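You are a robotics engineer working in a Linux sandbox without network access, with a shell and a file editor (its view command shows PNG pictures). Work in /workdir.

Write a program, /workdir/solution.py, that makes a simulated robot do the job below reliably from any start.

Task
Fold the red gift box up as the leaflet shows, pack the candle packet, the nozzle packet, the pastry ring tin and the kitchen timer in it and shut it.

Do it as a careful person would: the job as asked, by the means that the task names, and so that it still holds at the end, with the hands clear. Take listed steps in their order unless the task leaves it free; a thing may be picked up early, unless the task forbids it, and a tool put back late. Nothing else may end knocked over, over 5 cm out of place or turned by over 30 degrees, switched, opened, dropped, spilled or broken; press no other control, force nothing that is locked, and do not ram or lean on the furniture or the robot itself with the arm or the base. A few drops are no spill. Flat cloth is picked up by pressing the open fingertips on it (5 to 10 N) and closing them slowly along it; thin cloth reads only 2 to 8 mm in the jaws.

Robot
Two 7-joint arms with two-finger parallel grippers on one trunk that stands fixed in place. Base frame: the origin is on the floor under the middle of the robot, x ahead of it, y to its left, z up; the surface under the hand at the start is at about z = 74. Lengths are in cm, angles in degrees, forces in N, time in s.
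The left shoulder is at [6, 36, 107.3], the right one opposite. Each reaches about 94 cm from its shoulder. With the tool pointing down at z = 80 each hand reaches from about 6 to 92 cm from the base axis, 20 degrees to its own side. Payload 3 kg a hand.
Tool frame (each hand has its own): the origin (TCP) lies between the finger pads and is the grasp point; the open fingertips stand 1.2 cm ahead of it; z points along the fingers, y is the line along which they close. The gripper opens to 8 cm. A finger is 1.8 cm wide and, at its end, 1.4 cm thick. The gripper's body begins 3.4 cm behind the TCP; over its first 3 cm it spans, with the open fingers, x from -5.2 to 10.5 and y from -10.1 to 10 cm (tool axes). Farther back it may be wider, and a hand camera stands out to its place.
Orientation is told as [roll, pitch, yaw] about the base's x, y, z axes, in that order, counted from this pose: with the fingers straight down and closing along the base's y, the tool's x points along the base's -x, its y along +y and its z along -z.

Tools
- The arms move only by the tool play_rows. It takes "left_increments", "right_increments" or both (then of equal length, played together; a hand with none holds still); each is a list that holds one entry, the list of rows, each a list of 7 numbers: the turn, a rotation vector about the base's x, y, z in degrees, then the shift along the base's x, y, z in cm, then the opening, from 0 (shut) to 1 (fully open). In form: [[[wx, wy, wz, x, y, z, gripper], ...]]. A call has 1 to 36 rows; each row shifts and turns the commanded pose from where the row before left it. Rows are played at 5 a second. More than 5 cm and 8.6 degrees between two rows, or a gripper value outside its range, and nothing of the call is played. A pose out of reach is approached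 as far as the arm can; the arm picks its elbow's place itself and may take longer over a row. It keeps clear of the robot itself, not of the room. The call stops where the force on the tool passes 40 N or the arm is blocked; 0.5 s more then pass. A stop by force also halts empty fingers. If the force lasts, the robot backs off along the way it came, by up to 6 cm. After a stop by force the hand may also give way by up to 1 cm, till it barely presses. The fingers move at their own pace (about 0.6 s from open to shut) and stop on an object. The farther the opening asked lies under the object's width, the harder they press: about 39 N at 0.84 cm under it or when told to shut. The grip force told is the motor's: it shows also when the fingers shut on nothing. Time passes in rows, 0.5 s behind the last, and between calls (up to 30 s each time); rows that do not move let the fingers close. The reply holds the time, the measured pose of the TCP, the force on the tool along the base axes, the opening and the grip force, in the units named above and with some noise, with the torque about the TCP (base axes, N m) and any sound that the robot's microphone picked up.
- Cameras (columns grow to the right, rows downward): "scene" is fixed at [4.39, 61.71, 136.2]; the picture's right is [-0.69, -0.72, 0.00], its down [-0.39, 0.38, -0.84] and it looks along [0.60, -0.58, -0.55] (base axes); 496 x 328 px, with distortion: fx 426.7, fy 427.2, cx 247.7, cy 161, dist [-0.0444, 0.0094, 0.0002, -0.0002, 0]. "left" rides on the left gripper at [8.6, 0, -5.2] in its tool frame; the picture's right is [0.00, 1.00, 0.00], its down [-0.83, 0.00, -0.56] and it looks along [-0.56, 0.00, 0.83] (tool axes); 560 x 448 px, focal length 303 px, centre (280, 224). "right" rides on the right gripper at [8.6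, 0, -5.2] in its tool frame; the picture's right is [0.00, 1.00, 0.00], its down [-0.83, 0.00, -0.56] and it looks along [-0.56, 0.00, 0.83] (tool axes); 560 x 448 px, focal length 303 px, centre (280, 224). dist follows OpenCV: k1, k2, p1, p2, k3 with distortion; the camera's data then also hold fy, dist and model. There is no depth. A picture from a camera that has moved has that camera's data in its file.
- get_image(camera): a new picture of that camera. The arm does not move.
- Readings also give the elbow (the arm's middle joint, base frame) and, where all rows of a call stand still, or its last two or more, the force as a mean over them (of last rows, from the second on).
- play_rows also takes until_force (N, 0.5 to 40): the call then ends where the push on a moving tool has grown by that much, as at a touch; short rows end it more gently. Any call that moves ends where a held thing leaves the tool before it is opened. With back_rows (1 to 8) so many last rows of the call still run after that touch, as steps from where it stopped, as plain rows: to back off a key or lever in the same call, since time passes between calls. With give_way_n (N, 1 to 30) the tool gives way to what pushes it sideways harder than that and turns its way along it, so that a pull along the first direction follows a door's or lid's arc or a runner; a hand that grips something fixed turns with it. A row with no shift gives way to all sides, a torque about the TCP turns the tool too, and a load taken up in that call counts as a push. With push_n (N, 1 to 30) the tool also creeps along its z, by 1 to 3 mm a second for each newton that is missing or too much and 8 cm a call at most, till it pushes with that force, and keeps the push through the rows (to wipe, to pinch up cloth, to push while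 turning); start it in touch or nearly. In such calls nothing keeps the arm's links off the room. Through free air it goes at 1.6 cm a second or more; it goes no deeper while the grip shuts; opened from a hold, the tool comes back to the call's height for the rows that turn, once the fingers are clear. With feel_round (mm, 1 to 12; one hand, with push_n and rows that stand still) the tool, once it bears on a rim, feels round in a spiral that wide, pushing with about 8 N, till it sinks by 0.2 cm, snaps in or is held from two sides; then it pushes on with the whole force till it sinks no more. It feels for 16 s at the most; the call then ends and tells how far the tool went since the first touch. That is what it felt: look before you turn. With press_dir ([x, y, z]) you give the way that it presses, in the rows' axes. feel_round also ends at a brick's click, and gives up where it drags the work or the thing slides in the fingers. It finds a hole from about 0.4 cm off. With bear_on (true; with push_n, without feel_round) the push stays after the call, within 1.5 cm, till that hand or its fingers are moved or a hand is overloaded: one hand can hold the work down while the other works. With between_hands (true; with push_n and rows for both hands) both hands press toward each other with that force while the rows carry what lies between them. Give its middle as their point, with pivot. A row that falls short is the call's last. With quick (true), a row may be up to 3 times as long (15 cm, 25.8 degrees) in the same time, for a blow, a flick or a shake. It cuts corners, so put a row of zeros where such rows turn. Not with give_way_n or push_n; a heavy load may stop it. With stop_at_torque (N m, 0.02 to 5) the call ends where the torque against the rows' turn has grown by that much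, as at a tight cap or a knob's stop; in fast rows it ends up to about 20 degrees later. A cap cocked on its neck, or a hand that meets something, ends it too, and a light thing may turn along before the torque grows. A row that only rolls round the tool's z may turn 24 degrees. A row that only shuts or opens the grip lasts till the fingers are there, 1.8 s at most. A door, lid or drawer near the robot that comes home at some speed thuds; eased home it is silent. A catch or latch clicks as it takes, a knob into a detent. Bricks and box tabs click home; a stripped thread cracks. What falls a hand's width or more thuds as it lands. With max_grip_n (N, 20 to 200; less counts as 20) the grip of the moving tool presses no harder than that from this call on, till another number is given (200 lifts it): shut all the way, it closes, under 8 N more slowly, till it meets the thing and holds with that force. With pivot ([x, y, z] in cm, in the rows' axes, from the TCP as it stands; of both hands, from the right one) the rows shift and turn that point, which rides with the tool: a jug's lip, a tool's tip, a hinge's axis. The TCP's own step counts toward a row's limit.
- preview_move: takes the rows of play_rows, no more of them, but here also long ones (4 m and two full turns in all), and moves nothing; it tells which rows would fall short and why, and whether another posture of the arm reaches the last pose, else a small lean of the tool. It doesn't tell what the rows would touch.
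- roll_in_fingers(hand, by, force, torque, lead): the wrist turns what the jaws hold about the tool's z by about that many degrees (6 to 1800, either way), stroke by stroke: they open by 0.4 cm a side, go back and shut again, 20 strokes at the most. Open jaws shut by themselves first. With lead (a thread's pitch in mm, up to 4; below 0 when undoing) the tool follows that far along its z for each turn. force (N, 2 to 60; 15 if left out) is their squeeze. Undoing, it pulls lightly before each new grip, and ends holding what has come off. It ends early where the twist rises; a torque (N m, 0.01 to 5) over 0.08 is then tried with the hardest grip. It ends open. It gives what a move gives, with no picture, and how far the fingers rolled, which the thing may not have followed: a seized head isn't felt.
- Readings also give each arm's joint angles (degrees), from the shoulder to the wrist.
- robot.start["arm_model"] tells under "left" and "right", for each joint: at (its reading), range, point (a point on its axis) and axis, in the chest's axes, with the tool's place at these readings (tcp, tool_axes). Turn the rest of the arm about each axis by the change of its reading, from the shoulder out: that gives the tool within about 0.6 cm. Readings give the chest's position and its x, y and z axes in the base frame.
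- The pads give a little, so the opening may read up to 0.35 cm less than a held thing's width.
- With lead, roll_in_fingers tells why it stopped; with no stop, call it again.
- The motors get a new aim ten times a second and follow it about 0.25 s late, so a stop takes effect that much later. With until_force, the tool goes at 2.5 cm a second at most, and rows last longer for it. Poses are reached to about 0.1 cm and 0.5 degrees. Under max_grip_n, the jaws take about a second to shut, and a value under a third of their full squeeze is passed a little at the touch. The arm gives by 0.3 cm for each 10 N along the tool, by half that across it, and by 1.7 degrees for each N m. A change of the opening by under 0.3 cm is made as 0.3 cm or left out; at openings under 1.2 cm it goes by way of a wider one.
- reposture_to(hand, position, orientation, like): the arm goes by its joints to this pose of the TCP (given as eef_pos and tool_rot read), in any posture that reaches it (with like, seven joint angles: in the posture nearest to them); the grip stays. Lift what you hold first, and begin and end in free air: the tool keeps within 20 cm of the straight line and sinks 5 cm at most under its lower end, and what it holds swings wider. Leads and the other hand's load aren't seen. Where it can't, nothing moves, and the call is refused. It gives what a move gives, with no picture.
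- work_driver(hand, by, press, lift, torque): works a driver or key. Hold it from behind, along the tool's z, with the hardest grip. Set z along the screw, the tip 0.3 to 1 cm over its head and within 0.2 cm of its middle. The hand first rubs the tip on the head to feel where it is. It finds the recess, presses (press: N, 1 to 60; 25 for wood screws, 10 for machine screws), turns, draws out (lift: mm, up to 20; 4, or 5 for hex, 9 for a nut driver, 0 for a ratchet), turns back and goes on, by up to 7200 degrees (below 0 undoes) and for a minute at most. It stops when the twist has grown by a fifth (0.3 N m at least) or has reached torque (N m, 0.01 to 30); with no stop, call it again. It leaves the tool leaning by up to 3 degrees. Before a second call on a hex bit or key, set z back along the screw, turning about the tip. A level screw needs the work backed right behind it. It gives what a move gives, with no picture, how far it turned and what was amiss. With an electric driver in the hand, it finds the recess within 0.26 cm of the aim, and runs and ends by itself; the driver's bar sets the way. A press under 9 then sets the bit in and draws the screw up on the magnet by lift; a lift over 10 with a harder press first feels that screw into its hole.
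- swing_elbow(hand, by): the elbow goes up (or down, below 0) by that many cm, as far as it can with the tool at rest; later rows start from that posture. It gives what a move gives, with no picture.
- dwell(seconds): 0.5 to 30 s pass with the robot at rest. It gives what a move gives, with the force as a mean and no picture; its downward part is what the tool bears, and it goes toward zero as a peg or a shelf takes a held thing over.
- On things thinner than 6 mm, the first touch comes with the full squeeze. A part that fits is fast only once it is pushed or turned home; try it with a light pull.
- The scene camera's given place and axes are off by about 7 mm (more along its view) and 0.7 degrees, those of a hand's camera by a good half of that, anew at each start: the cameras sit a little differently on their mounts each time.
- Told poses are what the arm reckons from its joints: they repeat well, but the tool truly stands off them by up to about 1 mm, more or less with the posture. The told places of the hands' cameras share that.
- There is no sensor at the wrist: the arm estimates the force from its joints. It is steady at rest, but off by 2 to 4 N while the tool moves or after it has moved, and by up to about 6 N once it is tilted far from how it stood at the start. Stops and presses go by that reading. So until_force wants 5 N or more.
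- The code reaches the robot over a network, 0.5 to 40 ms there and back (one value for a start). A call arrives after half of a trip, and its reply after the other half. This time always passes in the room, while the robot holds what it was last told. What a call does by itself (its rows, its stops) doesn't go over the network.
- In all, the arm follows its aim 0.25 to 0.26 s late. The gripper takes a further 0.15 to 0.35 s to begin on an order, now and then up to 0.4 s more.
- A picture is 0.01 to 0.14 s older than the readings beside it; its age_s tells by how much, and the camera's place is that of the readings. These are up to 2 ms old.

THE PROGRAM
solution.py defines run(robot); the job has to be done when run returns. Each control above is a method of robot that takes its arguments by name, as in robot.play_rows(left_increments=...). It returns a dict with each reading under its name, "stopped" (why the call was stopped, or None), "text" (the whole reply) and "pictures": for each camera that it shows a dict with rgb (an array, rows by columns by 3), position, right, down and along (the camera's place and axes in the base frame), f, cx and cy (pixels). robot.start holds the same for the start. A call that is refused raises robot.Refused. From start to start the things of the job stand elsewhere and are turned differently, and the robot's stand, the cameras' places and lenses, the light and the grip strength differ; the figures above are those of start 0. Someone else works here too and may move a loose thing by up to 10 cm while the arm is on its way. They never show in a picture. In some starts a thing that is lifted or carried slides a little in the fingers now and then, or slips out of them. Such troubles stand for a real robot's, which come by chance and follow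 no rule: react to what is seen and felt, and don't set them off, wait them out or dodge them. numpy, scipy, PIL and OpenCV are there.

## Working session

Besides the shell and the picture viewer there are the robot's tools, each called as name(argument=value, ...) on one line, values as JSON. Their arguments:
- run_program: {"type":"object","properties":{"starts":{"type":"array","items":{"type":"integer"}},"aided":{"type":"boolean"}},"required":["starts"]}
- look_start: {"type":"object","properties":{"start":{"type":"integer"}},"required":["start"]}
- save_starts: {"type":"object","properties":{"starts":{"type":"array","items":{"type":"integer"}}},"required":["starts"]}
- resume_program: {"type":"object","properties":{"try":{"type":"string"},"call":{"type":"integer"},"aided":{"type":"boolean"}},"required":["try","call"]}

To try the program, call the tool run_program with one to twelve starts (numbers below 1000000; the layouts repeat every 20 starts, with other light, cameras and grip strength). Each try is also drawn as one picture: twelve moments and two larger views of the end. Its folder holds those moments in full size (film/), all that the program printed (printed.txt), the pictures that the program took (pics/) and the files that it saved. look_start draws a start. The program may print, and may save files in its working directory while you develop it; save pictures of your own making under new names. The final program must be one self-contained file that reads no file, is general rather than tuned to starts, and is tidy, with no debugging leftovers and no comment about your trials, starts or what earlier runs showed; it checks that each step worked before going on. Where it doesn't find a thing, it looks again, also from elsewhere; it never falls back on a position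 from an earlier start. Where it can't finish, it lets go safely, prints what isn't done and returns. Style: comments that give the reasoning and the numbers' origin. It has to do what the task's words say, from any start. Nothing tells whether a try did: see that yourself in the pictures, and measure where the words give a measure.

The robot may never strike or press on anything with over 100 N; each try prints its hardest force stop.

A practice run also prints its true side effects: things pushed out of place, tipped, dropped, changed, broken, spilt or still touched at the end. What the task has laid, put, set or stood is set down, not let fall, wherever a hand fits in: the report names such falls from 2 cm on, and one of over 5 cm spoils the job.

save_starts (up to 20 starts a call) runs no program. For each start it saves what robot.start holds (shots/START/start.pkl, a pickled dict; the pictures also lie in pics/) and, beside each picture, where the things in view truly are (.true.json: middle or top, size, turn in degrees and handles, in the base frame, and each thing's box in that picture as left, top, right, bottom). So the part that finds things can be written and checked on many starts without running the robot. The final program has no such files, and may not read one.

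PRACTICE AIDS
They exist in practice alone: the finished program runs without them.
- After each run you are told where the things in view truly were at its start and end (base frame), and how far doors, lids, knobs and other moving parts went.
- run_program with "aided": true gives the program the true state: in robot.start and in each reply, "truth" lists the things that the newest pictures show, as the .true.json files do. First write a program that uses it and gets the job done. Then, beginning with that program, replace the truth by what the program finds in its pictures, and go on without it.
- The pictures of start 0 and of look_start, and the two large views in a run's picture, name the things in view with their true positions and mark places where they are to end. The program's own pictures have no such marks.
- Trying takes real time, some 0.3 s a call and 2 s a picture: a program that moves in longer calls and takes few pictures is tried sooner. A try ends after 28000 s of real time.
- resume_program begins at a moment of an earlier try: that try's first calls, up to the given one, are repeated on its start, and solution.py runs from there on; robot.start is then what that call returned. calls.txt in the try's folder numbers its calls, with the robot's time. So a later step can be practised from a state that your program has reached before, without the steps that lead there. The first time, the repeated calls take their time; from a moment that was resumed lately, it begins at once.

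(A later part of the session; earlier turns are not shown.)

```bash
cd /workdir && cat src/h_tray.py
```

```text
# ---------------------------------------------------------------------------------------------
# Motions for the sides, the ears and the front wall
# ---------------------------------------------------------------------------------------------
# A crease that is held bent for some seconds keeps about KEEP of what lay beyond its first
# SPRING degrees, so a panel that is to stand upright has to be bent to about 150 degrees.
KEEP, SPRING, SOAK = 0.6, 6, 5
SIDE = {'near': -1, 'far': 1}               # the sign of u
HIGH = 26                                   # height at which motions begin and end


def across(hand, lean=0):
    """Jaws along u, camera and body turned away from the other hand."""
    return leaning(SIGN[hand] * V, lean, SIGN[hand] * V)


def watch(job, right):
    """The left camera looks along the box; the right one from the lid's end or from a side."""
    job.enter(left=tool((0, 14, HIGH), across('left', 10), 8), right=right)


END_VIEW = tool((0, -26, HIGH), across('right', 10), 8)
SIDE_VIEWS = [tool((s * u, -13, HIGH), leaning(s * U, lean, s * U), 8) for u, lean in ((15, 6), (9, 0)) for s in (-1, 1)]


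def close_up(job):
    """Both cameras low over the flat blank."""
    poses = {hand: tool((-3, v, 13), DOWN, 8) for hand, v in zip(HANDS, (11, -21))}
    job.enter(**{hand: at_height(pose, HIGH) for hand, pose in poses.items()})
    job.together(**{hand: [pose] for hand, pose in poses.items()})


def begin(job, **poses):
    """Come down to these poses from above and from wider apart, and take a last look."""
    job.enter(**{hand: at_height(shifted(pose, 6 * SIGN[hand] * V), HIGH) for hand, pose in poses.items()})
    job.together(**{hand: [pose] for hand, pose in poses.items()})
    job.confirm(*poses)


def leave(job):
    job.together(**{hand: [at_height(job.aim(hand), max(HIGH, job.aim(hand).p[2]))] for hand in job.busy})


def let_go(job, hand):
    """A hand that bears on the card has to leave it by 2 cm in the first row."""
    job.approach(hand, shifted(job.aim(hand), 2 * UP))


def hold_down(job, hand, pose, force=24):
    """Pin the card with the hand in this pose, so that the other hand's push cannot shift it."""
    job.approach(hand, shifted(pose, 1.2 * UP))
    job.touch(hand, shifted(pose, -0.8 * UP), 6)
    job.bear_on(hand, pose, force)


class Edge(namedtuple('Edge', 'hinge out length upright')):
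    """A panel as one hand works on it: a point under the hinge, the direction and the distance to
    the free edge, and the tool's axes.  Fingers are placed at `r` from the hinge and height `z`."""

    def finger(self, r, z, tilt, opening, aside):
        R = turn(np.cross(UP, self.out), tilt) @ self.upright
        return tool(self.hinge + r * self.out + z * UP, R, opening, aside * self.out)

    def back(self, r, z, tilt=-1):
        """The back of the shut fingers, on the side that faces the hinge."""
        return self.finger(r, z, tilt, 0, -FINGER)

    def pad(self, r, z, tilt=0):
        """The pad of the outer finger of the open hand."""
        return self.finger(r, z, tilt, 8, 4)


def prise(job, hand, edge, bite):
    """Raise a flat panel by a few degrees, since no fingertip gets under the card as it lies.

    The fingers stand on the table and push `bite` cm into the edge, which loads the arm like a
    spring with about 10 N; friction then carries the edge up with them.
    """
    length = edge.length
    job.approach(hand, edge.back(length - 3, 8), edge.back(length - 3, 1.2))
    # The arm's height is only good to a millimetre, so it is taken from a touch on the card.
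    card = job.touch(hand, edge.back(length - 3, -0.3), 5) - 0.3
    job.expect(abs(card - CARD) < 0.35, 'the card is not felt where it should lie')
    z = card - CARD - 0.12
    job.approach(hand, edge.back(length - 3, 1), edge.back(length + 0.55, 1), edge.back(length + 0.55, z + 0.4),
                 step=1.5)
    job.go(hand, edge.back(length + 0.45, z), edge.back(length - bite, z), step=0.25)
    job.go(hand, *[edge.back(length * cos(a) - bite, z + 0.96 * length * sin(a))
                   for a in (1, 2, 4, 7, 10, 13, 16, 19, 22, 24)])
    job.wait(3)
    job.go(hand, edge.back(length - 0.4, 0.19 * length), edge.back(length + 0.2, 0.8),
           edge.back(length + 0.8, 0.7), edge.back(length + 0.8, 3), step=0.5)


def scoop(job, hand, edge, arc):
    """Catch the slightly raised edge with a finger pad and take it along (r, z, tilt) points."""
    length = edge.length
    job.approach(hand, *[edge.pad(length + 0.8, 3, 2.6)] * 3, edge.pad(length + 0.7, 0.2, 2.6), step=2)
    job.go(hand, edge.pad(length + 0.4, 0.2, 2.6), edge.pad(length - 0.45, 0.2, 2.6), step=0.25)
    job.go(hand, *[edge.pad(*point) for point in arc])
    job.wait(2)


def overbend(job, hand, edge, now, peak):
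    """Push a half-raised panel over to `peak` degrees, hold it there and let it come back."""
    length, half = edge.length, CARD / 2

    def at(a):
        # Up to the vertical the pad pushes the edge; beyond, the finger's end pushes the face.
        if a <= 85:
            return edge.pad(length * cos(a) + half * sin(a), half + length * sin(a) - 0.9)
        r = length - 0.85
        return edge.pad(r * cos(a) + half * sin(a), half + r * sin(a) - half * cos(a))

    now = np.clip(now, 15, 85)
    job.approach(hand, edge.pad(length + 0.7, 8), edge.pad(length + 0.7, length * sin(now) - 0.75))
    job.go(hand, at(now), step=0.5)
    job.go(hand, *map(at, np.arange(now, 90, 5.5)), *map(at, np.linspace(90, peak, 13)))
    job.wait(SOAK)
    job.go(hand, *map(at, np.linspace(peak, 70, 9)))
    job.go(hand, edge.pad(2.8, 6), edge.pad(2.8, 8), step=2)


def lift_side(job, side, worker, lean, bite):
    """One hand pins the base while the other lifts a side to about 55 degrees."""
    s, holder = SIDE[side], OTHER[worker]
    edge = Edge(vec(s * SIDE_U, 6 * SIGN[worker], 0), s * U, WALL, across(worker))
    # The gripper's body is 20 cm wide and lower than a wall, so it has to miss a side that stands.
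    beside = job.box['far side' if side == 'near' else 'near side'] > 15
    pin = tool((2.9 * s * beside, 2.5 * SIGN[holder], CARD), across(holder, lean), 6 if beside else 8)
    begin(job, **{holder: shifted(pin, 12 * UP + 3 * SIGN[holder] * V), worker: edge.back(2, 14)})
    job.go(holder, shifted(pin, 6 * UP))
    hold_down(job, holder, pin)
    prise(job, worker, edge, bite)
    scoop(job, worker, edge, [(WALL * cos(a) - np.interp(a, (25, 55), (0.5, 0.3)), WALL * sin(a) - 0.4, 2.6)
                              for a in (9, 12, 15, 18, 22, 26, 30, 35, 40, 45, 50, 55)])
    job.go(worker, edge.pad(3.9, 2.9), edge.pad(5.5, 2.6), edge.pad(5.5, 8), step=1)
    let_go(job, holder)
    leave(job)


def stand_side(job, side, worker, lean, peak):
    """The other hand pins the flat front or the lid, just clear of the ears that stick out along it.

    The push acts near that hand, so that it does not swing the blank round.
    """
    holder = OTHER[worker]
    edge = Edge(vec(SIDE[side] * SIDE_U, 5 * SIGN[holder], 0), SIDE[side] * U, WALL, across(worker))
    pin = tool((0, 16.2 * SIGN[holder], CARD), across(holder, lean), 8)
    begin(job, **{holder: shifted(pin, 12 * UP), worker: shifted(edge.pad(5.6, 14), 8 * SIGN[worker] * V)})
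    hold_down(job, holder, pin)
    overbend(job, worker, edge, job.box[side + ' side'], peak)
    let_go(job, holder)
    leave(job)


def pin_by_palm(job, holder, lean, worker_pose, v=2.6):
    """With the sides up, the gripper's body bears on their top edges and steadies them too."""
    outward = SIGN[holder] * V
    # The body begins 4.6 cm above the fingers' end and is 2.4 cm thick there.
    height = WALL + CARD / 2 - 4.6 * cos(lean) + 1.2 * sin(lean)
    palm = tool(v * outward + height * UP, across(holder, lean), 0)
    begin(job, **{holder: shifted(palm, 12 * UP + 4 * outward), OTHER[holder]: worker_pose})
    job.go(holder, shifted(palm, 6 * UP))
    hold_down(job, holder, palm, 22)


def fold_ears(job, worker, lean, tilt, peaks):
    """Shut fingers walk round each ear's hinge at the worker's end of the box."""
    f, R = SIGN[worker], across(worker, tilt)

    def at(s, a, z=3.5, gap=0.0):
        along, normal = vec(-s * sin(a), f * cos(a), 0), vec(s * cos(a), f * sin(a), 0)
        # The fingers' end is 2.8 by 1.86 cm; its leading corner meets the ear 3.9 cm from the hinge.
        corner = np.tanh(4 * normal) * (FINGER + 0.3, 0.93, 0)
        reach = np.abs(normal) @ (FINGER + 0.3, 0.93, 0)
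        return tool(vec(s * SIDE_U, f * EAR_V, z) + (3.9 + corner @ along / 2) * along
                    + (CARD / 2 + reach + gap) * normal, R, 0)

    pin_by_palm(job, OTHER[worker], lean, tool((0, 14 * f, 14), R, 0), v=3.6)
    for side, peak in peaks.items():
        s = SIDE[side]
        job.approach(worker, at(s, -8, 8, 1.2), at(s, -8, gap=1.2))
        job.go(worker, *[at(s, a) for a in np.linspace(-5, peak, 20)])
        job.wait(SOAK)
        job.go(worker, *[at(s, a) for a in np.linspace(peak, 70, 8)], at(s, 70, 5.5), at(s, 70, 8))
    let_go(job, OTHER[worker])
    leave(job)


def slide_box(job, place, hand, camera, lean):
    """Pinch the near side, which stands from the first fold on, and slide the box over the table."""
    R = leaning(SIGN[hand] * V, lean, camera * SIGN[hand] * V)
    grip = tool((-SIDE_U, 0, 2.9), R, 3.6)
    begin(job, **{hand: shifted(grip, 14 * UP)})
    job.approach(hand, shifted(grip, 4 * UP), shifted(grip, -0.15 * U))
    job.go(hand, grip)
    job.pinch(hand, (0.1, 0.7), 20)
    R_box, t_box = box_frame(job.box)
    R_new, t_new = box_frame(place)
    job.go(hand, moved(shifted(grip._replace(opening=0), 0.05 * UP), R_box.T @ R_new, R_box.T @ (t_new - t_box)),
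           step=1.5)
    job.grip(hand, 3.2)
    job.rise(hand, HIGH)
    job.box.update({key: place[key] for key in POSE})


def lift_front(job, camera, lean, bite):
    """Lift the front's three panels by their free edge; they curl as they come up."""
    edge = Edge(WALL_V * V, V, FRONT_END - WALL_V, axes(-UP, camera * U))
    pin_by_palm(job, 'right', lean, edge.back(7, 12))
    prise(job, 'left', edge, bite)
    scoop(job, 'left', edge, [(r * cos(a), r * sin(a) - 0.6, np.interp(a, (25, 60), (2.6, 20)))
                              for a in (7, 10, 13, 16, 20, 24, *range(28, 66, 4))
                              for r in [np.interp(a, (4, 20, 40, 70), (9.85, 9.6, 9.4, 9.3))]])
    job.go('left', edge.pad(5.85, 7, 20), edge.pad(8.85, 4.5, 10), edge.pad(10.6, 4.5), edge.pad(10.6, 9), step=1)
    let_go(job, 'right')
    leave(job)


def front_edge(box):
    """Where the front's free edge is, in the box's frame."""
    R, t = panel_frames(dict(box, x=0, y=0, yaw=0))['inner']
    return R @ (FRONT_END * V) + t - TABLE * UP


def close_front(job, camera, lean):
    """Stand the front wall, roll the inner wall over the ears and press its tabs home.

    The fingers work over one tab, 5 cm from the middle, where they miss the other hand's bracket.
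    """
    edge = Edge(vec(5 * camera, WALL_V, 0), V, FRONT_END - WALL_V, axes(-UP, camera * U))

    def over_top(f, tilt=20):
        """On the inner wall, 4 cm from the standing wall's top and f degrees from the vertical."""
        return edge.back(-0.25 - 4 * sin(f) + 0.15 * cos(f), 5.2 + 4 * cos(f) + 0.15 * sin(f), tilt)

    def jaws(inner, width, z, tilt=0, squeeze=0.0):
        pose = edge.finger(inner + width / 2 - WALL_V, z, tilt, width, 0)
        return pose._replace(opening=max(0, width - squeeze))

    under = min(3.6, front_edge(job.box)[2] - 0.9)
    pin_by_palm(job, 'right', lean, edge.back(10.6, 12, 20))
    job.approach('left', edge.back(10.6, under, 20), step=2)
    job.go('left', *[edge.back(r * cos(a), 0.15 + r * sin(a), 20) for a in range(int(under * 6.7), 106, 4)
                     for r in [np.interp(a, (24, 100), (9.0, 8.6))]], step=0.8)
    job.go('left', *[over_top(f) for f in range(40, 71, 6)])
    # The push is now downward, so the palm may leave; it would be in the opening fingers' way.
    palm = job.aim('right')
    job.approach('right', *[shifted(palm, vec(0, *by)) for by in ((-1, 2), (-3.2, 4.6), (-12, 6))], step=2.6)
    job.go('left', *map(over_top, np.linspace(70, 88, 6), np.linspace(20, 0, 6)))
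    # The jaws open till the outer finger has passed the wall, then close the two walls together.
    job.go('left', *[jaws(5.3 - 0.6 * k, 4 * k, 5.5) for k in np.linspace(0, 1, 10)], max_grip_n=200)
    curl = []
    for f in range(96, 137, 5):
        r = np.interp(f, (90, 150), (2.8, 3.4))
        inner = 7.48 - r * sin(f) + 0.15 * cos(f)
        curl.append(jaws(inner, np.interp(f, (96, 130), (8.7, 8.35)) - inner, 5.07 + r * cos(f) + 0.15 * sin(f)))
    job.go('left', *curl)
    # The tabs scrape over the base on their last 20 degrees.  That takes a pinch as low as the
    # gripper's body allows, with the inner finger the lower one.
    job.go('left', jaws(5, 3.5, 1.45, -5), step=0.3)
    job.go('left', *[jaws(8.5 - w, w, 1.4, -5, 0.9) for w in np.linspace(3.5, 1.2, 10)])
    job.grip('left', 0)
    job.sync('left')
    # With the jaws loose, the gripper's body presses the wall's top down and the tabs into the slots.
    job.approach('left', *[jaws(job.aim('left').p[1] - 1.2, 1.7, 1.0)] * 3)
    job.touch('left', shifted(job.aim('left'), -1.4 * UP), 22)
    job.go('left', shifted(job.aim('left'), 0.5 * UP))
    job.grip('left', 4)
    leave(job)
```

```bash
cd /workdir && cat src/i_lid.py src/j_pack.py
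```

```text
# ---------------------------------------------------------------------------------------------
# Motions for the back wall and the lid
# ---------------------------------------------------------------------------------------------
def lid_frame(back, lid):
    """The lid's hinge, the direction to its free end and the normal of its inner face."""
    total = back + lid
    return (vec(0, -WALL_V - WALL * cos(back), CARD / 2 + WALL * sin(back)),
            vec(0, -cos(total), sin(total)), vec(0, sin(total), cos(total)))


def front_grip(camera, lean):
    """Jaws open round the top of the double front wall; the body leans away from the camera."""
    return Pose(vec(0, DOUBLE_V, 3.7), leaning(-camera * U, lean, camera * U), 4)


def take(job, hand, grip, widths):
    """Go in along the fingers and pinch a wall."""
    job.approach(hand, shifted(grip, -6 * grip.R[:, 2]), grip)
    job.pinch(hand, widths, 30)


def give_up(job, hand):
    job.grip(hand, 4)
    job.go(hand, shifted(job.aim(hand), -6 * job.aim(hand).R[:, 2]), step=2)


def roll_tray(job, hand, camera, lean):
    """Fold the back crease by rolling the tray onto its back wall; the lid stays on the table."""
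    grip = front_grip(camera, lean)
    hinge = vec(0, -WALL_V, CARD / 2)

    def rolled(degrees):
        R = turn(U, degrees)
        return moved(grip._replace(opening=0), R, hinge - R @ hinge - 0.12 * UP)

    begin(job, **{hand: at_height(shifted(grip, -6 * grip.R[:, 2]), 17)})
    take(job, hand, grip, (0.6, 1.4))
    job.go(hand, *map(rolled, np.linspace(0, 91, 23)))
    job.wait(SOAK)
    job.go(hand, *map(rolled, np.linspace(91, 0, 20)))
    give_up(job, hand)
    leave(job)


def twist_tab(job, name, camera, lean, holder_camera):
    """The left hand holds the tray while the right pinches a wing or the flap and turns it in.

    The fingers allow about 100 degrees before they meet the lid, of which some 55 stay.
    """
    hinge, along, normal = lid_frame(job.box['back'], job.box['lid'])
    if name == 'flap':
        hinge, out, toward = hinge + LID * along, along, -U
    else:
        out = SIDE[name.split()[0]] * U
        hinge, toward = hinge + WING_U * out + 11.8 * along, along

    def at(a, opening=0):
        radial = cos(a) * out + sin(a) * normal
        z = -cos(lean) * radial - sin(lean) * toward
        return Pose(hinge + 2.75 * radial, axes(z, camera * (sin(lean) * radial - cos(lean) * toward)), opening)

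    hold, now = front_grip(holder_camera, 0), job.box[name]
    ready = shifted(at(now, 4), -6 * at(now).R[:, 2])
    begin(job, left=at_height(hold, 17), right=ready)
    take(job, 'left', hold, (0.6, 1.4))
    take(job, 'right', at(now, 4), (0.1, 0.7))
    job.go('right', *map(at, np.linspace(now, 102, 22)))
    job.wait(4)
    job.go('right', *map(at, np.linspace(102, 52, 10)))
    give_up(job, 'right')
    give_up(job, 'left')
    leave(job)


def stand_wings(job, tilt, peaks):
    """The left hand pins the lid's root on the table while the right overbends the wings.

    Leaning by 30 degrees, the left gripper also keeps the tray from tipping up.  Its fingers stay
    within 3.2 cm of the middle, which the wings do not reach.
    """
    def root(a):
        return tool(vec(0, -WALL_V, CARD / 2) + turn(U, -a) @ (0, -6.9, 0.6), across('left', 30), 3.6)

    above = job.box['back'] + 20
    waiting = tool((0, -24, 24), across('right', tilt), 8)
    begin(job, left=at_height(root(above), 16), right=waiting)
    job.approach('left', root(above))
    job.go('left', *map(root, np.arange(above, 3, -4)))
    job.touch('left', shifted(root(0), -0.8 * UP), 8)
    job.bear_on('left', shifted(root(0), -0.45 * UP), 24)
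    for side, peak in peaks.items():
        edge = Edge(vec(SIDE[side] * WING_U, -23.6, 0), SIDE[side] * U, WING, across('right', tilt))
        overbend(job, 'right', edge, job.box[side + ' wing'], peak)
    job.go('right', waiting)
    let_go(job, 'left')
    job.go('left', root(45), at_height(root(45), 14), step=1)
    leave(job)


def lid_at(total):
    """The lid's frame as it is pushed over: the back wall rises first, till it meets the ears."""
    back = total if total < 60 else np.interp(total, (60, 75, 100, 114), (60, 71, 86, 90))
    return lid_frame(back, total - back)


def shut_lid(job, lean):
    """The right hand raises the lid from behind and presses it down; the left tucks the flap in."""
    def finger(point, slant, opening=8, depth=1.0):
        """The right hand's front finger on a point: with its back (depth 1) or its pad (0)."""
        return tool(point, leaning(-V, slant, -U), opening, (opening / 2 + depth * FINGER) * V)

    def on_lid(total, distance, slant=28, opening=8, depth=1.0):
        hinge, along, normal = lid_at(total)
        return finger(hinge + distance * along - CARD / 2 * normal, slant, opening, depth)

    def lifting(total):
        if total > 60:
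            return on_lid(total, LID - 1.5, 30, np.interp(total, (70, 110), (0, 8)))
        pose = on_lid(total, LID, 30, 0)    # the lid's end rides on the slanting finger
        return shifted(pose, np.interp(total, (34, 55), (0.7, 1.5)) * pose.R[:, 2])

    def on_ridge(total, slant=0):
        """Pressing straight down on the flap's hinge, so that the box does not slide."""
        hinge, along, _ = lid_at(total)
        return finger(hinge + LID * along + CARD / 2 * UP, slant, depth=0.5)

    def backing(gape):
        """The front finger on the lid, `gape` degrees from shut, and the rear one behind the back wall."""
        reach = 8 * cos(28) - 0.2
        return finger((0, -WALL_V + reach, 5.23 + reach * np.tan(np.radians(gape))), 28, depth=0)

    def fence(v, z, slant):
        """The corner of the left fingers' end that is nearest to the box."""
        pose = tool((0, v, z), across('left', slant), 3)
        return shifted(pose, 0.9 * pose.R[:, 0])

    # While the lid is pushed over, the left fingers stand before the front wall, below the flap's way.
    stop = fence(WALL_V + 0.2, 3.2, 42)
    total = job.box['back'] + job.box['lid']
    if job.box['lid'] < 25:
        hold = tool((-SIDE_U, 3.5, 3.2), across('left', 35), 3)
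        behind = shifted(lifting(total), -5 * V)
        begin(job, left=shifted(hold, -14 * hold.R[:, 2]), right=at_height(behind, max(behind.p[2], 18)))
        take(job, 'left', hold, (0.1, 0.7))
        job.approach('right', behind, shifted(lifting(total), -V))
        job.go('right', *map(lifting, np.append(np.arange(total, 124, 4), 124)))
        job.go('right', on_lid(124, 14.5, 10), on_lid(124, 15.2, 0), on_ridge(124), step=0.7)
        give_up(job, 'left')
        job.approach('left', shifted(stop, vec(0, 5, 5)), shifted(stop, V))
        job.go('left', stop)
        # The wings enter the tray on the way to 143 degrees.  Then the finger slides back along the
        # lid, slanting so that it does not drag the box, and clears the flap for the left hand.
        job.go('right', *map(on_ridge, np.linspace(124, 143, 14)))
        job.go('right', *[on_ridge(143, slant) for slant in np.linspace(0, 29, 8)])
        job.go('right', on_lid(143, LID), on_lid(143, 8.9), step=0.5)
        job.go('right', *[on_lid(total, 8.9) for total in np.linspace(143, 152, 5)],
               *[on_lid(total, 7.5, depth=0) for total in np.linspace(152, 160, 5)], backing(18))
    else:
        # A lid that has been down before stands about upright, and a level push brings it over.
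        behind = finger((0, -16, 8.5), 40, depth=0)
        begin(job, left=shifted(stop, vec(0, 8, 12)), right=shifted(behind, vec(0, -8, 10)))
        job.approach('left', shifted(stop, vec(0, 5, 5)), shifted(stop, V))
        job.go('left', stop)
        job.approach('right', shifted(behind, -4 * V), behind)
        job.go('right', backing(18), step=0.6)
    # To clear the inner wall the flap has to be at 98 degrees when the lid is 15 degrees from shut.
    # The fingers' almost upright sides push it there; a push from above would only sink the lid.
    job.approach('left', shifted(stop, 4 * V), fence(13, 6.1, lean), fence(11, 6.1, lean))
    job.go('left', fence(6.6, 6.1, lean), step=0.35)
    try:
        job.expect(job.touch('right', backing(11.5), 10) < 0.3, 'the flap does not go in')
    except Trouble:
        job.go('right', shifted(job.aim('right'), vec(0, -3, 4)), step=1)
        raise
    job.go('left', fence(8.8, 6.3, lean), fence(12, 12, lean), step=1)
    job.touch('right', backing(-1), 25)
    job.wait(SOAK)
    job.go('right', shifted(job.aim('right'), vec(0, -2, 5)), step=1)
    leave(job)


# ---------------------------------------------------------------------------------------------
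# Packing
# ---------------------------------------------------------------------------------------------
# The goods lie in two lanes and two rows, with a packet and a round good in each lane and each row.
# They keep within LANE of the middle, 0.8 cm clear of where the lid's wings come down.  The fingers
# need 2 to 3 cm before and behind a good, so the back row is set down short and pushed up to the ears.
LANE, REAR, FINGER_GAP = 6.25, -7.25, 1.95
GRIP_Z = 0.9                                # above a good's underside, the fingers miss the tray's rim
# The hand as boxes in the tool's frame: x from, x to, |y| from, |y| to, height above the fingers' end.
FINGER_BOXES = vec((-0.9, 0.9, 0, 1.4, 0), (-0.9, 0.9, 0, 2.0, 2.2), (-0.9, 0.9, 0, 2.6, 3.2))
BODY_BOXES = vec((-2.3, 2.3, 0, 10, 4.6), (-5.2, 0, 0, 1.6, 5.4), (0, 10.5, 0, 2, 6))


def berth(name, packed):
    """The u of a good's lane, the v at which it is set down and the v at which it ends."""
    good, in_back_row = GOODS[name], len(packed) < 2
    u = (LANE - good.length / 2) * (1 if is_round(name) == in_back_row else -1)
    if in_back_row:
        return u, -3.6 + good.width / 2, REAR + good.width / 2
    behind = next(other for other in packed if is_round(other) != is_round(name))
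    v = REAR + GOODS[behind].width + FINGER_GAP + good.width / 2
    return u, v, v


def peer(job, spots, height, camera):
    """Pictures from a height over places in the room; the left camera looks almost straight down."""
    R = leaning(-camera, 22, camera)
    poses = [job.in_box(Pose(vec(*spot[:2], TABLE + height) - R @ CAMERA, R, 8)) for spot in spots]
    job.enter(left=at_height(poses[0], max(20, poses[0].p[2])))
    views = []
    for pose in poses:
        job.go('left', pose)
        views.append(job.view('left'))
    return views


def look_at(job, spots, height):
    """Take pictures, and note all goods that they show whole."""
    views = perform(job, peer, options(spots=[spots], height=[height], camera=(-U, -V, V, U)))
    job.goods.update({name: seen for name in GOODS for seen in [find_good(views, name)] if seen and seen.miss < 0.3})
    return views


def locate(job, name):
    """Measure a good from near by; where it is not at its last place, look over the table first."""
    middle = box_frame(job.box)[1]
    last = job.goods[name].p if name in job.goods else middle + 38 * V
    for spot in (None, last - 6 * U, middle, middle + 22 * V, middle + 45 * V - 8 * U, middle + 25 * V + 15 * U):
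        with suppress(Trouble):
            if spot is not None:
                seen = find_good(look_at(job, [spot], 42), name)
                job.expect(seen, f'the {name} is not there')
                last = seen.p
            # From straighter above and from the front, the walls hide nothing of a good in the box.
            for _ in range(2):
                views = look_at(job, [last - 2 * V, last + 8 * V], 26)
                seen = find_good(views, name, may_tilt=True)
                job.expect(seen, f'the {name} is not there')
                if seen.miss < 0.4 and np.linalg.norm((seen.p - last)[:2]) < 4:
                    job.goods[name] = seen
                    return views
                last = seen.p
    raise Trouble(f'the {name} is not to be found')


def obstacles(job, name):
    """Points on the box, the other goods and the floor round a good."""
    points = [RIMS[panel][0] @ R.T + t for panel, (R, t) in panel_frames(job.box).items() if panel != 'base']
    for other in job.goods.keys() - {name}:
        top = np.split(corners(other, *job.goods[other][:2]), 2)[0]
        rim = np.vstack(np.linspace(top, np.roll(top, 1, 0), 2 if is_round(other) else 12))
        points += list(np.linspace(rim, job.goods[other].p + THICK / 2 * UP, 5))
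    around = np.mgrid[-12:13, -12:13].reshape(2, -1).T + job.goods[name].p[:2]
    return np.vstack(points + [np.c_[around, np.full(len(around), TABLE + FLOOR)]])


def hand_room(pose, points):
    """Least distance of the points from the hand, and from the way by which it comes in."""
    x, y, z = ((points - pose.p) @ pose.R).T[..., None]
    boxes = np.vstack([FINGER_BOXES + vec(0, 0, 0.5, 0.5, 0) * pose.opening, BODY_BOXES]).T
    return np.linalg.norm(np.maximum([np.maximum(boxes[0] - x, x - boxes[1]),
                                      np.maximum(boxes[2] - abs(y), abs(y) - boxes[3]),
                                      boxes[4] - (TIP - z)], 0), axis=0).min()


def grips(job, name):
    """Ways to take a good, the best first, as (pose, width, whether it can go to its berth that way)."""
    good, (p, R, _) = GOODS[name], job.goods[name]
    normal = R[:, 2] * np.sign(R[2, 2])
    spins = range(0, 180, 15) if is_round(name) else (0, 90)
    jaws = [(R @ turn(UP, spin) @ V, good.length if spin else good.width) for spin in spins] + [(normal, THICK)]
    lowest = TABLE + FLOOR + GRIP_Z
    points, choices = obstacles(job, name), []
    for (y, width), up, way, slack in product(jaws, (normal, UP), (1, -1), (2, 0.7)):
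        z = (up @ y) * y - up
        if z[2] < -cos(50):
            z = unit(z)
            pose = tool(p + z * min(0.8, (lowest - p[2]) / z[2]), np.c_[np.cross(way * y, z), way * y, z],
                        min(width + slack, 8))
            direct = width == good.width and -z @ normal > cos(10)
            # Chance breaks ties, so that a grip which has failed is not repeated for ever.
            merit = (min(hand_room(pose, points), 0.7) + 0.3 * direct + slack / 20 - pose.R[0, 0] / 20 - z[2] / 2
                     + job.random.uniform(0, 0.08))
            choices.append((merit, (job.in_box(pose), width, direct)))
    return [grip for _, grip in sorted(choices, key=lambda choice: -choice[0])[:8]]


def free_spot(job, name):
    """A place before the box (u, v) to lay a good down flat and take it anew."""
    def room(spot):
        place = job.in_room(Pose(vec(*spot, 1), DOWN, 0)).p
        others = [np.linalg.norm(place - seen.p) - 3 for other, seen in job.goods.items() if other != name]
        return min(job.room.distance(place[None])[0], place[0] - job.room.edge, spot[1] - WALL_V, *others)

    return max(product(range(-4, 13, 2), range(13, 24, 2)), key=room)


def carry(job, name, grip, place, spot, camera):
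    """Take a good and set it down: at its place in the box, or else at a free spot on the table."""
    pose, width, direct = grip
    seen = job.in_box(Pose(*job.goods[name][:2], 0))
    R = axes(-UP, camera * U)
    if not direct:
        # The hand leans so as to bring the good nearer to level; it drops flat from there.
        normal = pose.R.T @ seen.R[:, 2]
        R = R @ turn(V, np.clip(wrap(heading((-normal[2], normal[0])), 180), -28, 35))
    held = (corners(name, *seen[:2]) - pose.p) @ pose.R @ R.T
    floor = FLOOR if direct else 0
    down = Pose(vec(*(place if direct else spot), floor - held[:, 2].min()) - held.mean(0) * (1, 1, 0), R, 0)

    job.enter(left=at_height(pose, 20))
    job.go('left', shifted(pose, -7 * pose.R[:, 2]))
    job.confirm_good(name)
    job.approach('left', shifted(pose, -2.6 * pose.R[:, 2]))
    job.expect(job.touch('left', pose, 8) < 0.5, f'the fingers do not get round the {name}')
    job.pinch('left', (width - 0.6, width + 0.3), 20)
    # It stays as low as the other goods allow, and rises only to cross the wall.
    way = [shifted(pose._replace(opening=0), 3 * UP)]
    distance = np.linalg.norm(pose.p[:2])
    if distance > 16:                       # the front wall's corner, a good and a finger make 16 cm
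        way.append(down._replace(p=way[0].p * (16 / distance, 16 / distance, 1)))
    if direct or distance < 16:
        over_wall = max(down.p[2] - floor + WALL + 1.4, way[0].p[2])
        way += [at_height(way[-1], over_wall), at_height(down, over_wall)]
    job.go('left', *way, shifted(down, 2.8 * UP), step=2.5)
    job.sync('left')
    job.expect(job.touch('left', shifted(down, -0.5 * UP), 6) < 2, f'the {name} has come down on something')
    job.grip('left', job.width('left') + 0.7)
    job.rise('left', 16)
    return job.in_room(shifted(down, held.mean(0))).p, direct


def push_back(job, name, start, end, camera):
    """The back of the shut fingers pushes a good of the back row up to its place."""
    def before(v, z):
        return tool((start[0], v + GOODS[name].width / 2, z), axes(-UP, camera * U), 0, -FINGER * V)

    job.enter(left=before(start[1] + 0.6, 19))
    job.approach('left', before(start[1] + 0.6, 3))
    job.expect(job.touch('left', before(start[1] + 0.6, 1.2), 8) < 0.5, f'there is no room before the {name}')
    job.go('left', before(end, 1.2), before(end + 0.4, 1.2), before(end + 0.4, 6), step=0.7)
    job.rise('left', 16)
    return job.in_room(before(end - GOODS[name].width / 2, 0)).p


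def pack(job, name, packed):
    """Bring a good to its berth and see that it lies there; returns False after a mishap."""
    u, v, end = berth(name, packed)
    set_down = False
    for _ in range(6):
        views = locate(job, name)
        if set_down:
            job.follow(views)
        seen = job.goods[name]
        (at_u, at_v, z), R, _ = job.in_box(Pose(seen.p, seen.R, 0))
        askew = 0 if is_round(name) else abs(wrap(heading(R[:, 0]), 180))
        in_lane = (set_down and z < LYING + 0.5 and abs(R[2, 2]) > cos(10) and abs(at_u - u) < 0.45
                   and askew < 8 and end - 0.6 < at_v < v + 0.8)
        if in_lane and at_v < end + (0.35 if end < v else 0.8):
            return True
        try:
            if in_lane:
                place = perform(job, push_back, options(name=[name], start=[(at_u, at_v)], end=[end], camera=(-1, 1)))
            else:
                place, set_down = perform(job, carry, options(name=[name], grip=grips(job, name), place=[(u, v)],
                                                              spot=[free_spot(job, name)], camera=(-1, 1)))
            job.goods[name] = seen._replace(p=place)
        except Trouble as trouble:
            print(f'packing the {name}: {trouble}')
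            recover(job, name)
            return False
    return False


def recover(job, name):
    """Set down what the hand still holds, and look where the good and the box have got to."""
    job.sync('left')
    pose = job.aim('left')
    if pose.opening == 0:
        job.goods[name] = job.goods[name]._replace(p=job.aims['left'].p)
        if job.width('left') > THICK - 0.5:
            with suppress(Trouble):
                job.touch('left', at_height(pose, GRIP_Z + TIP - 0.5), 6)
    back_off(job)
    inspect(job)
    look_at(job, [job.goods[name].p - 6 * U], 42)


def pack_goods(job):
    """The box is slid to where it can be shut while it is still empty."""
    def ease(name):
        # Near goods come first, and those whose way to the box leads over no other one.
        start = job.goods[name].p
        way = np.linspace(start, box_frame(job.box)[1], 30)[:, :2]
        gaps = [np.linalg.norm(way - job.goods[other].p[:2], axis=1).min() for other in waiting if other != name]
        distance = np.linalg.norm(way[-1] - way[0])
        return min(gaps + [7]) - distance / 8 + (50 if distance < 14 else -2 * mishaps[name])

    make_room(job, shut_lid, options(lean=(10, 16)))
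    for name in GOODS.keys() - job.goods.keys():
        locate(job, name)
    job.room.mind(3)
    packed, waiting, mishaps = [], list(GOODS), dict.fromkeys(GOODS, 0)
    while waiting:
        # The second good of a row is of the other shape than the first.
        name = max((name for name in waiting if len(packed) % 2 == 0 or is_round(name) != is_round(packed[-1])), key=ease)
        if pack(job, name, packed):
            packed.append(name)
            waiting.remove(name)
        else:
            mishaps[name] += 1
            job.expect(mishaps[name] < 8, f'could not pack the {name}')
    middle = box_frame(job.box)[1]
    look_at(job, [middle - 5 * V, middle + 5 * V], 30)
    for name, seen in job.goods.items():
        reach = np.abs(corners(name, *job.in_box(Pose(seen.p, seen.R, 0))[:2])).max(0)
        job.expect(np.all(reach < (SIDE_U, WALL_V, WALL)), f'the {name} does not lie in the box')
    job.room.mind(0)
    inspect(job)
```

```bash
cd /workdir && cat src/k_steps.py src/z_dev.py; cat dev.sh build.sh
```

```text
# ---------------------------------------------------------------------------------------------
# The leaflet's steps, each checked in pictures before the next begins
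# ---------------------------------------------------------------------------------------------
def overview(job, shift=0):
    """Both cameras look at the table from 50 cm above its front edge."""
    R = leaning(U, 12, -U)
    poses = {hand: Pose(vec(36, y + shift, TABLE + 50) - R @ CAMERA, R, 8) for hand, y in zip(HANDS, (12, -28))}
    job.together(step=4, **{hand: [job.in_box(pose)] for hand, pose in poses.items()})
    return {hand: job.view(hand) for hand in HANDS}


def survey(job):
    """Find the blank, the goods and the free part of the table, and calibrate the cameras."""
    for shift in (0, 15, -15):
        far = overview(job, shift)
        views = list(far.values())
        box = find_blank(views)
        job.goods = {name: seen for name in GOODS for seen in [find_good([far['left']], name)] if seen}
        if box is None or len(job.goods) < 2:
            continue
        places = [seen.p for seen in job.goods.values()]
        job.box, job.room = box, Room(views, box, places)
        seen = {hand: [far[hand]] for hand in HANDS}
        for motion, variants in ((close_up, [{}]), (watch, options(right=[END_VIEW]))):
            with suppress(Trouble):
                perform(job, motion, variants)
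                for hand in HANDS:
                    seen[hand].append(job.view(hand))
                leave(job)
        job.box, job.mounts, quality = calibrate(seen, box)
        if quality > 0.7:
            job.room = Room(views, job.box, places)
            return
        job.mounts = {hand: np.zeros(6) for hand in HANDS}
    raise Trouble('the blank and the goods are not to be found')


def inspect(job, expected=None):
    """Measure the box with both cameras; if it is not as it should be, from high up first."""
    expected = expected or {}
    lid_is_up = max(job.box['back'], expected.get('back', 0)) > 8
    viewpoints = options(right=(SIDE_VIEWS if lid_is_up else []) + [END_VIEW, shifted(END_VIEW, 8 * V)])
    try:
        perform(job, watch, viewpoints)
        job.look(expected)
    except Trouble:
        everything = {**{name: job.box[name] for name in PANELS if name != 'base'}, **expected}
        job.box = fit_box(list(overview(job).values()), job.box, everything)[0]
        perform(job, watch, viewpoints)
        job.look({name: job.box[name] for name in everything})


def back_off(job):
    """Let go of whatever the hands hold and lift them clear."""
    for hand in HANDS:
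        job.sync(hand)
        pose = job.aim(hand)
        if pose.p[2] < HIGH - 1:
            with suppress(Trouble):
                job.grip(hand, max(pose.opening, min(8, job.width(hand) + 1.5)))
                job.go(hand, shifted(job.aim(hand), 2 * UP - 2 * pose.R[:, 2]), step=4)
            with suppress(Trouble):
                job.rise(hand, HIGH)


def attempt(job, motion, variants, expected, may_slide=True):
    """Play a motion and measure what has come of it; returns whether it ran to its end."""
    try:
        if may_slide:
            make_room(job, motion, variants)
        perform(job, motion, variants)
    except Trouble as trouble:
        print(f'{motion.__name__} broken off: {trouble}')
        back_off(job)
        inspect(job, {name: job.box[name] for name in expected})
        return False
    inspect(job, expected)
    return True


def tries(job, goal, reached, count=5):
    """Count attempts till the goal is reached; give up after `count` of them."""
    for number in range(count):
        if reached():
            return
        yield number
    job.expect(reached(), f'could not {goal}')


def peak_for(job, angle):
    """How far to bend a crease for it to rest at this angle; the fingers reach 166 degrees."""
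    return min(angle / job.keep + SPRING, 166)


def fold_sides(job):
    """The near side comes first: once it stands, it is the handle by which the box is slid."""
    for side in SIDE:
        name, may_slide = side + ' side', side == 'far'
        either = dict(side=[side], lean=(22, 14), worker=HANDS)
        for number in tries(job, f'lift the {name}', lambda: job.box[name] > 15):
            attempt(job, lift_side, options(bite=[0.7 + 0.15 * number], **either), {name: 30}, may_slide)
        # A side that leans in would stop the inner wall, one that leans out is pulled upright by it.
        # The first bend stays well short, and shows how much this card keeps.
        for number in tries(job, f'stand the {name}', lambda: job.box[name] > 83):
            target = 75 if side == 'near' and job.box[name] < 55 else 87
            peak = peak_for(job, target)
            # The table turns the ears out a little while the side lies bent over.
            expected = {name: target, side + ' front ear': -4, side + ' back ear': -4}
            if attempt(job, stand_side, options(peak=[peak], **either), expected, may_slide):
                job.keep = np.clip(job.box[name] / (peak - SPRING), 0.45, 0.8)


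def fold_all_ears(job):
    """The front wall presses its ears the last degrees; short back ears would push the lid open."""
    for worker, end, target in (('right', 'back', 82), ('left', 'front', 77)):
        def short():
            return [side for side in ('far', 'near') if job.box[f'{side} {end} ear'] < target - 12]

        for number in tries(job, f'fold in the {end} ears', lambda: not short()):
            peaks = {side: peak_for(job, target + 4 * number) for side in short()}
            expected = {name: job.box[name] for name in ('near side', 'far side')}
            attempt(job, fold_ears, options(worker=[worker], peaks=[peaks], lean=(20, 26), tilt=(0, 10)),
                    {**expected, **{f'{side} {end} ear': target for side in peaks}})


def fold_front(job):
    for number in tries(job, 'lift the front', lambda: front_edge(job.box)[2] > 2.5):
        attempt(job, lift_front, options(bite=[0.7 + 0.15 * number], lean=(20,), camera=(-1, 1)),
                {'front': 22, 'top': 10, 'inner': 5})
    shut = {'front': 89.5, 'top': 84, 'inner': 95, 'near side': 89, 'far side': 89,
            'near front ear': 90, 'far front ear': 90}
    for _ in tries(job, 'lock the front wall', lambda: job.box['front'] > 85 and job.box['inner'] > 80):
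        attempt(job, close_front, options(lean=(20,), camera=(-1, 1)), shut)


def fold_back(job):
    for _ in tries(job, 'fold the back wall', lambda: job.box['back'] > 20):
        attempt(job, roll_tray, options(lean=(20, 35), camera=(-1, 1), hand=HANDS[::-1]), {'back': 34, 'lid': 0})


def fold_lid(job):
    for name, lean, camera in (('near wing', 64, 1), ('far wing', 64, -1), ('flap', 0, -1)):
        for _ in tries(job, f'turn in the {name}', lambda: job.box[name] > 35):
            attempt(job, twist_tab, options(name=[name], lean=[lean], camera=(camera, -camera), holder_camera=(-1, 1)),
                    {name: 55, 'back': job.box['back'], 'lid': job.box['lid']})

    def short():
        return [side for side in ('far', 'near') if job.box[side + ' wing'] < 84]

    # Wings that lean out would land on the sides instead of going in between them.
    for number in tries(job, 'stand the wings', lambda: not short()):
        # They are soft, so the arm gives less than at a side and the same aim bends them 8 % more.
        peaks = {side: peak_for(job, (91 + 4 * number) / 1.08) for side in short()}
        attempt(job, stand_wings, options(peaks=[peaks], tilt=(13, 20)),
                {'back': 15, 'lid': 0, **{side + ' wing': 91 for side in peaks}})
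    # That has pressed the back wall down again, to where it would jam under the ears' corners.
    fold_back(job)


def shut_box(job):
    for _ in tries(job, 'shut the lid', lambda: job.box['back'] + job.box['lid'] > 176):
        attempt(job, shut_lid, options(lean=(10, 16)), {'back': 89, 'lid': 92, 'flap': 88})


STEPS = (('find the things', survey), ('fold up the sides', fold_sides), ('fold in the ears', fold_all_ears),
         ('fold and lock the front wall', fold_front), ('fold up the back wall', fold_back),
         ('fold the wings and the flap', fold_lid), ('pack the goods', pack_goods), ('shut the box', shut_box))


def run(robot):
    job = Job(robot)
    for number, (_, step) in enumerate(STEPS):
        try:
            step(job)
        except Trouble as trouble:
            back_off(job)
            print(f'Stopped: {trouble}.  Not done:', ', '.join(name for name, _ in STEPS[number:]))
            return
    print('The box is folded, packed and shut.')


# ===== development only =====
import pickle, time, sys, os
np.set_printoptions(precision=2, suppress=True, linewidth=220)
NAMES = {'front': 'front wall', 'top': 'wall top', 'inner': 'inner wall', 'back': 'back wall', 'lid': 'lid', 'flap': 'lid flap',
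         'near side': 'right side', 'far side': 'left side', 'near front ear': 'right front ear', 'far front ear': 'left front ear',
         'near back ear': 'right back ear', 'far back ear': 'left back ear', 'near wing': 'right lid wing', 'far wing': 'left lid wing'}
SHORT = {k: ''.join(w[0] for w in k.split()).upper() if ' ' in k else k[:2] for k in NAMES}
TRACE = [()]
class Spy:
    def __init__(s, robot, n=0):
        s.r, s.n, s.T, s.start, s.Refused, s.pics, s.clock = robot, n, {}, robot.start, robot.Refused, [], 0; s.note(robot.start)
    def note(s, o):
        t = o.get('truth')
        if t:
            for x in (t.get('things', t) if isinstance(t, dict) else t): s.T[x['name'].replace('red gift box ', '')] = dict(x, n=s.n)
    def __getattr__(s, name):
        def call(**kw):
            o = getattr(s.r, name)(**kw); s.n += 1; s.note(o); s.clock = o.get('clock', s.clock)
            extra = [l for l in o['text'].split('\n') if l and not l.startswith(('left_', 'right_', 'clock', 'chest', 'left joints', 'right joints')) and 'as much as' not in l and 'stops so far' not in l]
            if TRACE[0] and name in ('play_rows', 'dwell'):
                g = lambda k: '%s=%.0f' % (SHORT[k], s.T[NAMES[k]]['now']) if s.T[NAMES[k]]['n'] == s.n else ''
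                b = s.true_box(); print('    #%d' % s.n, *[g(k) for k in TRACE[0]], vec(b['x'], b['y'], b['yaw']).round(1), 'L', vec(*o['left_ft_force']).round(0), 'R', vec(*o['right_ft_force']).round(0))
            if name == 'reposture_to':
                d = np.abs(np.array(o[kw['hand'] + '_joint angles']) - kw['like']).max()
                if d > 10: print('   #%d posture off by %.0f' % (s.n, d), np.round(kw['like']), o[kw['hand'] + '_joint angles'])
            elif name != 'get_image' and extra and not ('until_force' in kw and len(extra) == 1 and 'grown' in extra[0]) and not 'push_n' in kw: print('   #%d' % s.n, ' | '.join(extra)[:160])
            return o
        return call
    def true_box(s):
        b = s.T.get('red gift box')
        if not b: return None
        return dict({k: s.T[v]['now'] for k, v in NAMES.items() if v in s.T}, x=b['centre'][0], y=b['centre'][1], yaw=wrap(b['yaw'] - 180))
LOG = []
_View = View.__init__
def _vinit(s, picture, mount, robot_balls=()):
    s.args = (picture, mount, robot_balls); _View(s, picture, mount, robot_balls)
View.__init__ = _vinit
_fit_box = fit_box
def fit_box(views, box, expected):
    t0 = time.process_time(); new, q = _fit_box(views, box, expected); T = SPY.true_box()
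    LOG.append(dict(n=SPY.n, views=[v.args for v in views], box=dict(box), expected=dict(expected), truth=T, fit=dict(new), q=q))
    who = sys._getframe(2).f_code.co_name
    s = '  #%d %s q%.2f' % (SPY.n, who, q)
    if T:
        s += ' err %s' % vec(*[new[k] - T[k] for k in POSE])
        s += ' ' + ' '.join('%s=%.1f/%.1f' % (SHORT[k], new[k], T[k]) for k in NAMES if k in T and (k in expected or abs(new[k] - T[k]) > 3))
    else:
        s += ' %s ' % vec(*[new[k] for k in POSE]) + ' '.join('%s=%.1f' % (SHORT[k], new[k]) for k in expected)
    if who != 'perform' and not (sys._getframe(1).f_code.co_name == 'confirm' and T and max(abs(new[k] - T[k]) for k in 'xy') < .4 and q > .4): print(s)
    return new, q
def save(job, tag):
    d = {k: v for k, v in job.__dict__.items() if k not in ('robot', 'reply', 'room', 'arms', 'aims', 'goods')}
    d['arms'] = {h: a.__dict__ for h, a in job.arms.items()}; d['aims'] = {h: tuple(p) for h, p in job.aims.items()}; d['goods'] = {k: tuple(v) for k, v in job.goods.items()}
    pickle.dump((d, {k: v for k, v in job.reply.items() if k != 'pictures'}, SPY.T, tag), open('state%d.pkl' % SPY.n, 'wb'))
    if job.room and not os.path.exists('room.pkl'): pickle.dump({k: (v.astype(np.float16) if isinstance(v, np.ndarray) else v) for k, v in job.room.__dict__.items()}, open('room.pkl', 'wb'))
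_attempt, _perform = attempt, perform
def attempt(job, motion, *a, **k):
    save(job, STEP[0]); return _attempt(job, motion, *a, **k)
_best = best_plan
def best_plan(job, motion, variants, places):
    p = _best(job, motion, variants, places)
    if motion not in (watch, peer) and (len(places) > 1 or sys._getframe(1).f_code.co_name == 'perform'):
        print('#%d t%.0f %s' % (SPY.n, SPY.clock, motion.__name__), 'PLACE' if len(places) > 1 else '', 'score %.1f' % p.score, p.place and vec(*[p.place[k] for k in POSE]).round(1),
              p.variant and ' '.join('%s=%s' % (k, {a: round(float(b)) for a, b in v.items()} if k == 'peaks' else round(float(v), 2) if isinstance(v, float) else v) for k, v in p.variant.items() if k not in ('place', 'seen', 'grip', 'start', 'spot')), p.variant['grip'][1:] if p.variant and 'grip' in p.variant else '')
    return p
GLOG = []
_find_good = find_good
def find_good(views, name, may_tilt=False):
    s = _find_good(views, name, may_tilt); T = SPY.T.get(name); who = sys._getframe(1).f_code.co_name
    if may_tilt or who == 'confirm_good':
        GLOG.append(dict(n=SPY.n, name=name, views=[v.args for v in views], truth=T))
        if may_tilt or s is None or s.miss > .2: print('  #%d %s %s' % (SPY.n, who[:7], name[:6]), 'NONE' if s is None else 'miss %.2f' % s.miss + (' err %s yaw %.0f tilt %.0f/%s' % (s.p - T['centre'], wrap(heading(s.R[:, 0]) - T['yaw'], 180) * ('packet' in name), np.degrees(np.arccos(s.R[2, 2])), T.get('tilt')) if T else '') + ' at %s' % JOB[0].in_box(Pose(s.p, s.R, 0)).p)
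    return s
_pack = pack
def pack(job, name, packed):
    if name in SKIP: return True
    return _pack(job, name, packed)
_ear = ear_angle
def ear_angle(views, box, name):
    a = _ear(views, box, name); print('      ', SHORT[name], a); return a
def traced(motion, keys, rows=8):
    def run_it(job, **variant):
        global ROWS
        real = isinstance(job, Job)
        if real: TRACE[0], ROWS = keys, rows
        try: return motion(job, **variant)
        finally:
            if real: TRACE[0], ROWS = (), 36
    run_it.__name__ = motion.__name__
    return run_it
_tries = tries
def tries(job, goal, reached, count=5):
    return _tries(job, goal, reached, min(count, COUNT))
COUNT = 5
PRE = lambda job: None
STEP, JOB, SKIP = [0], [None], ()
RESUME, STOP = None, 99
def run(robot):
    global SPY
    import glob
    if RESUME:
        folder, n = RESUME; SPY = Spy(robot, n); find = lambda f: glob.glob('/workdir/runs/%s/**/%s' % (folder, f), recursive=True)[0]
        d, reply, SPY.T, first = pickle.load(open(find('state%d.pkl' % n), 'rb')); job = Job.__new__(Job); job.__dict__.update(d); job.robot, job.reply = SPY, reply
        for h in HANDS: a = Arm.__new__(Arm); a.__dict__.update(d['arms'][h]); job.arms[h] = a; job.aims[h] = Pose(*d['aims'][h])
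        job.goods = {k: Sighting(v[0] + UP * 1.05 * (v[0][2] < 74.6), *v[1:]) for k, v in d['goods'].items()}
        job.room = Room.__new__(Room); job.room.__dict__.update({k: (v.astype(float) if isinstance(v, np.ndarray) else v) for k, v in pickle.load(open(find('room.pkl'), 'rb')).items()})
    else:
        SPY = Spy(robot); job = Job(SPY); first = 0
    JOB[0] = job
    try:
        PRE(job)
        for STEP[0] in range(first, min(STOP, len(STEPS))):
            save(job, STEP[0]); print('== #%d' % SPY.n, STEPS[STEP[0]][0]); STEPS[STEP[0]][1](job)
        save(job, STEP[0] + 1); print('== #%d END' % SPY.n, 'keep %.2f' % job.keep, 'clicks', job.clicks)
    except Trouble as trouble:
        back_off(job); print('FAILED', trouble)
    finally:
        for e in LOG + GLOG: e['views'] = [(dict(p, rgb=cv2.imencode('.png', p['rgb'])[1]), m, b) for p, m, b in e['views']]
        pickle.dump(LOG, open('looks.pkl', 'wb')); pickle.dump(GLOG, open('goods.pkl', 'wb'))
# dev.sh 'RESUME=("060_start9",12); STOP=3'
cat src/[a-k]_*.py src/z_dev.py > solution.py; echo "$1" >> solution.py; python -c "import ast;ast.parse(open('solution.py').read())"
# build.sh [extra files]: concatenates the parts into solution.py
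cat src/[a-k]_*.py "$@" > solution.py
```

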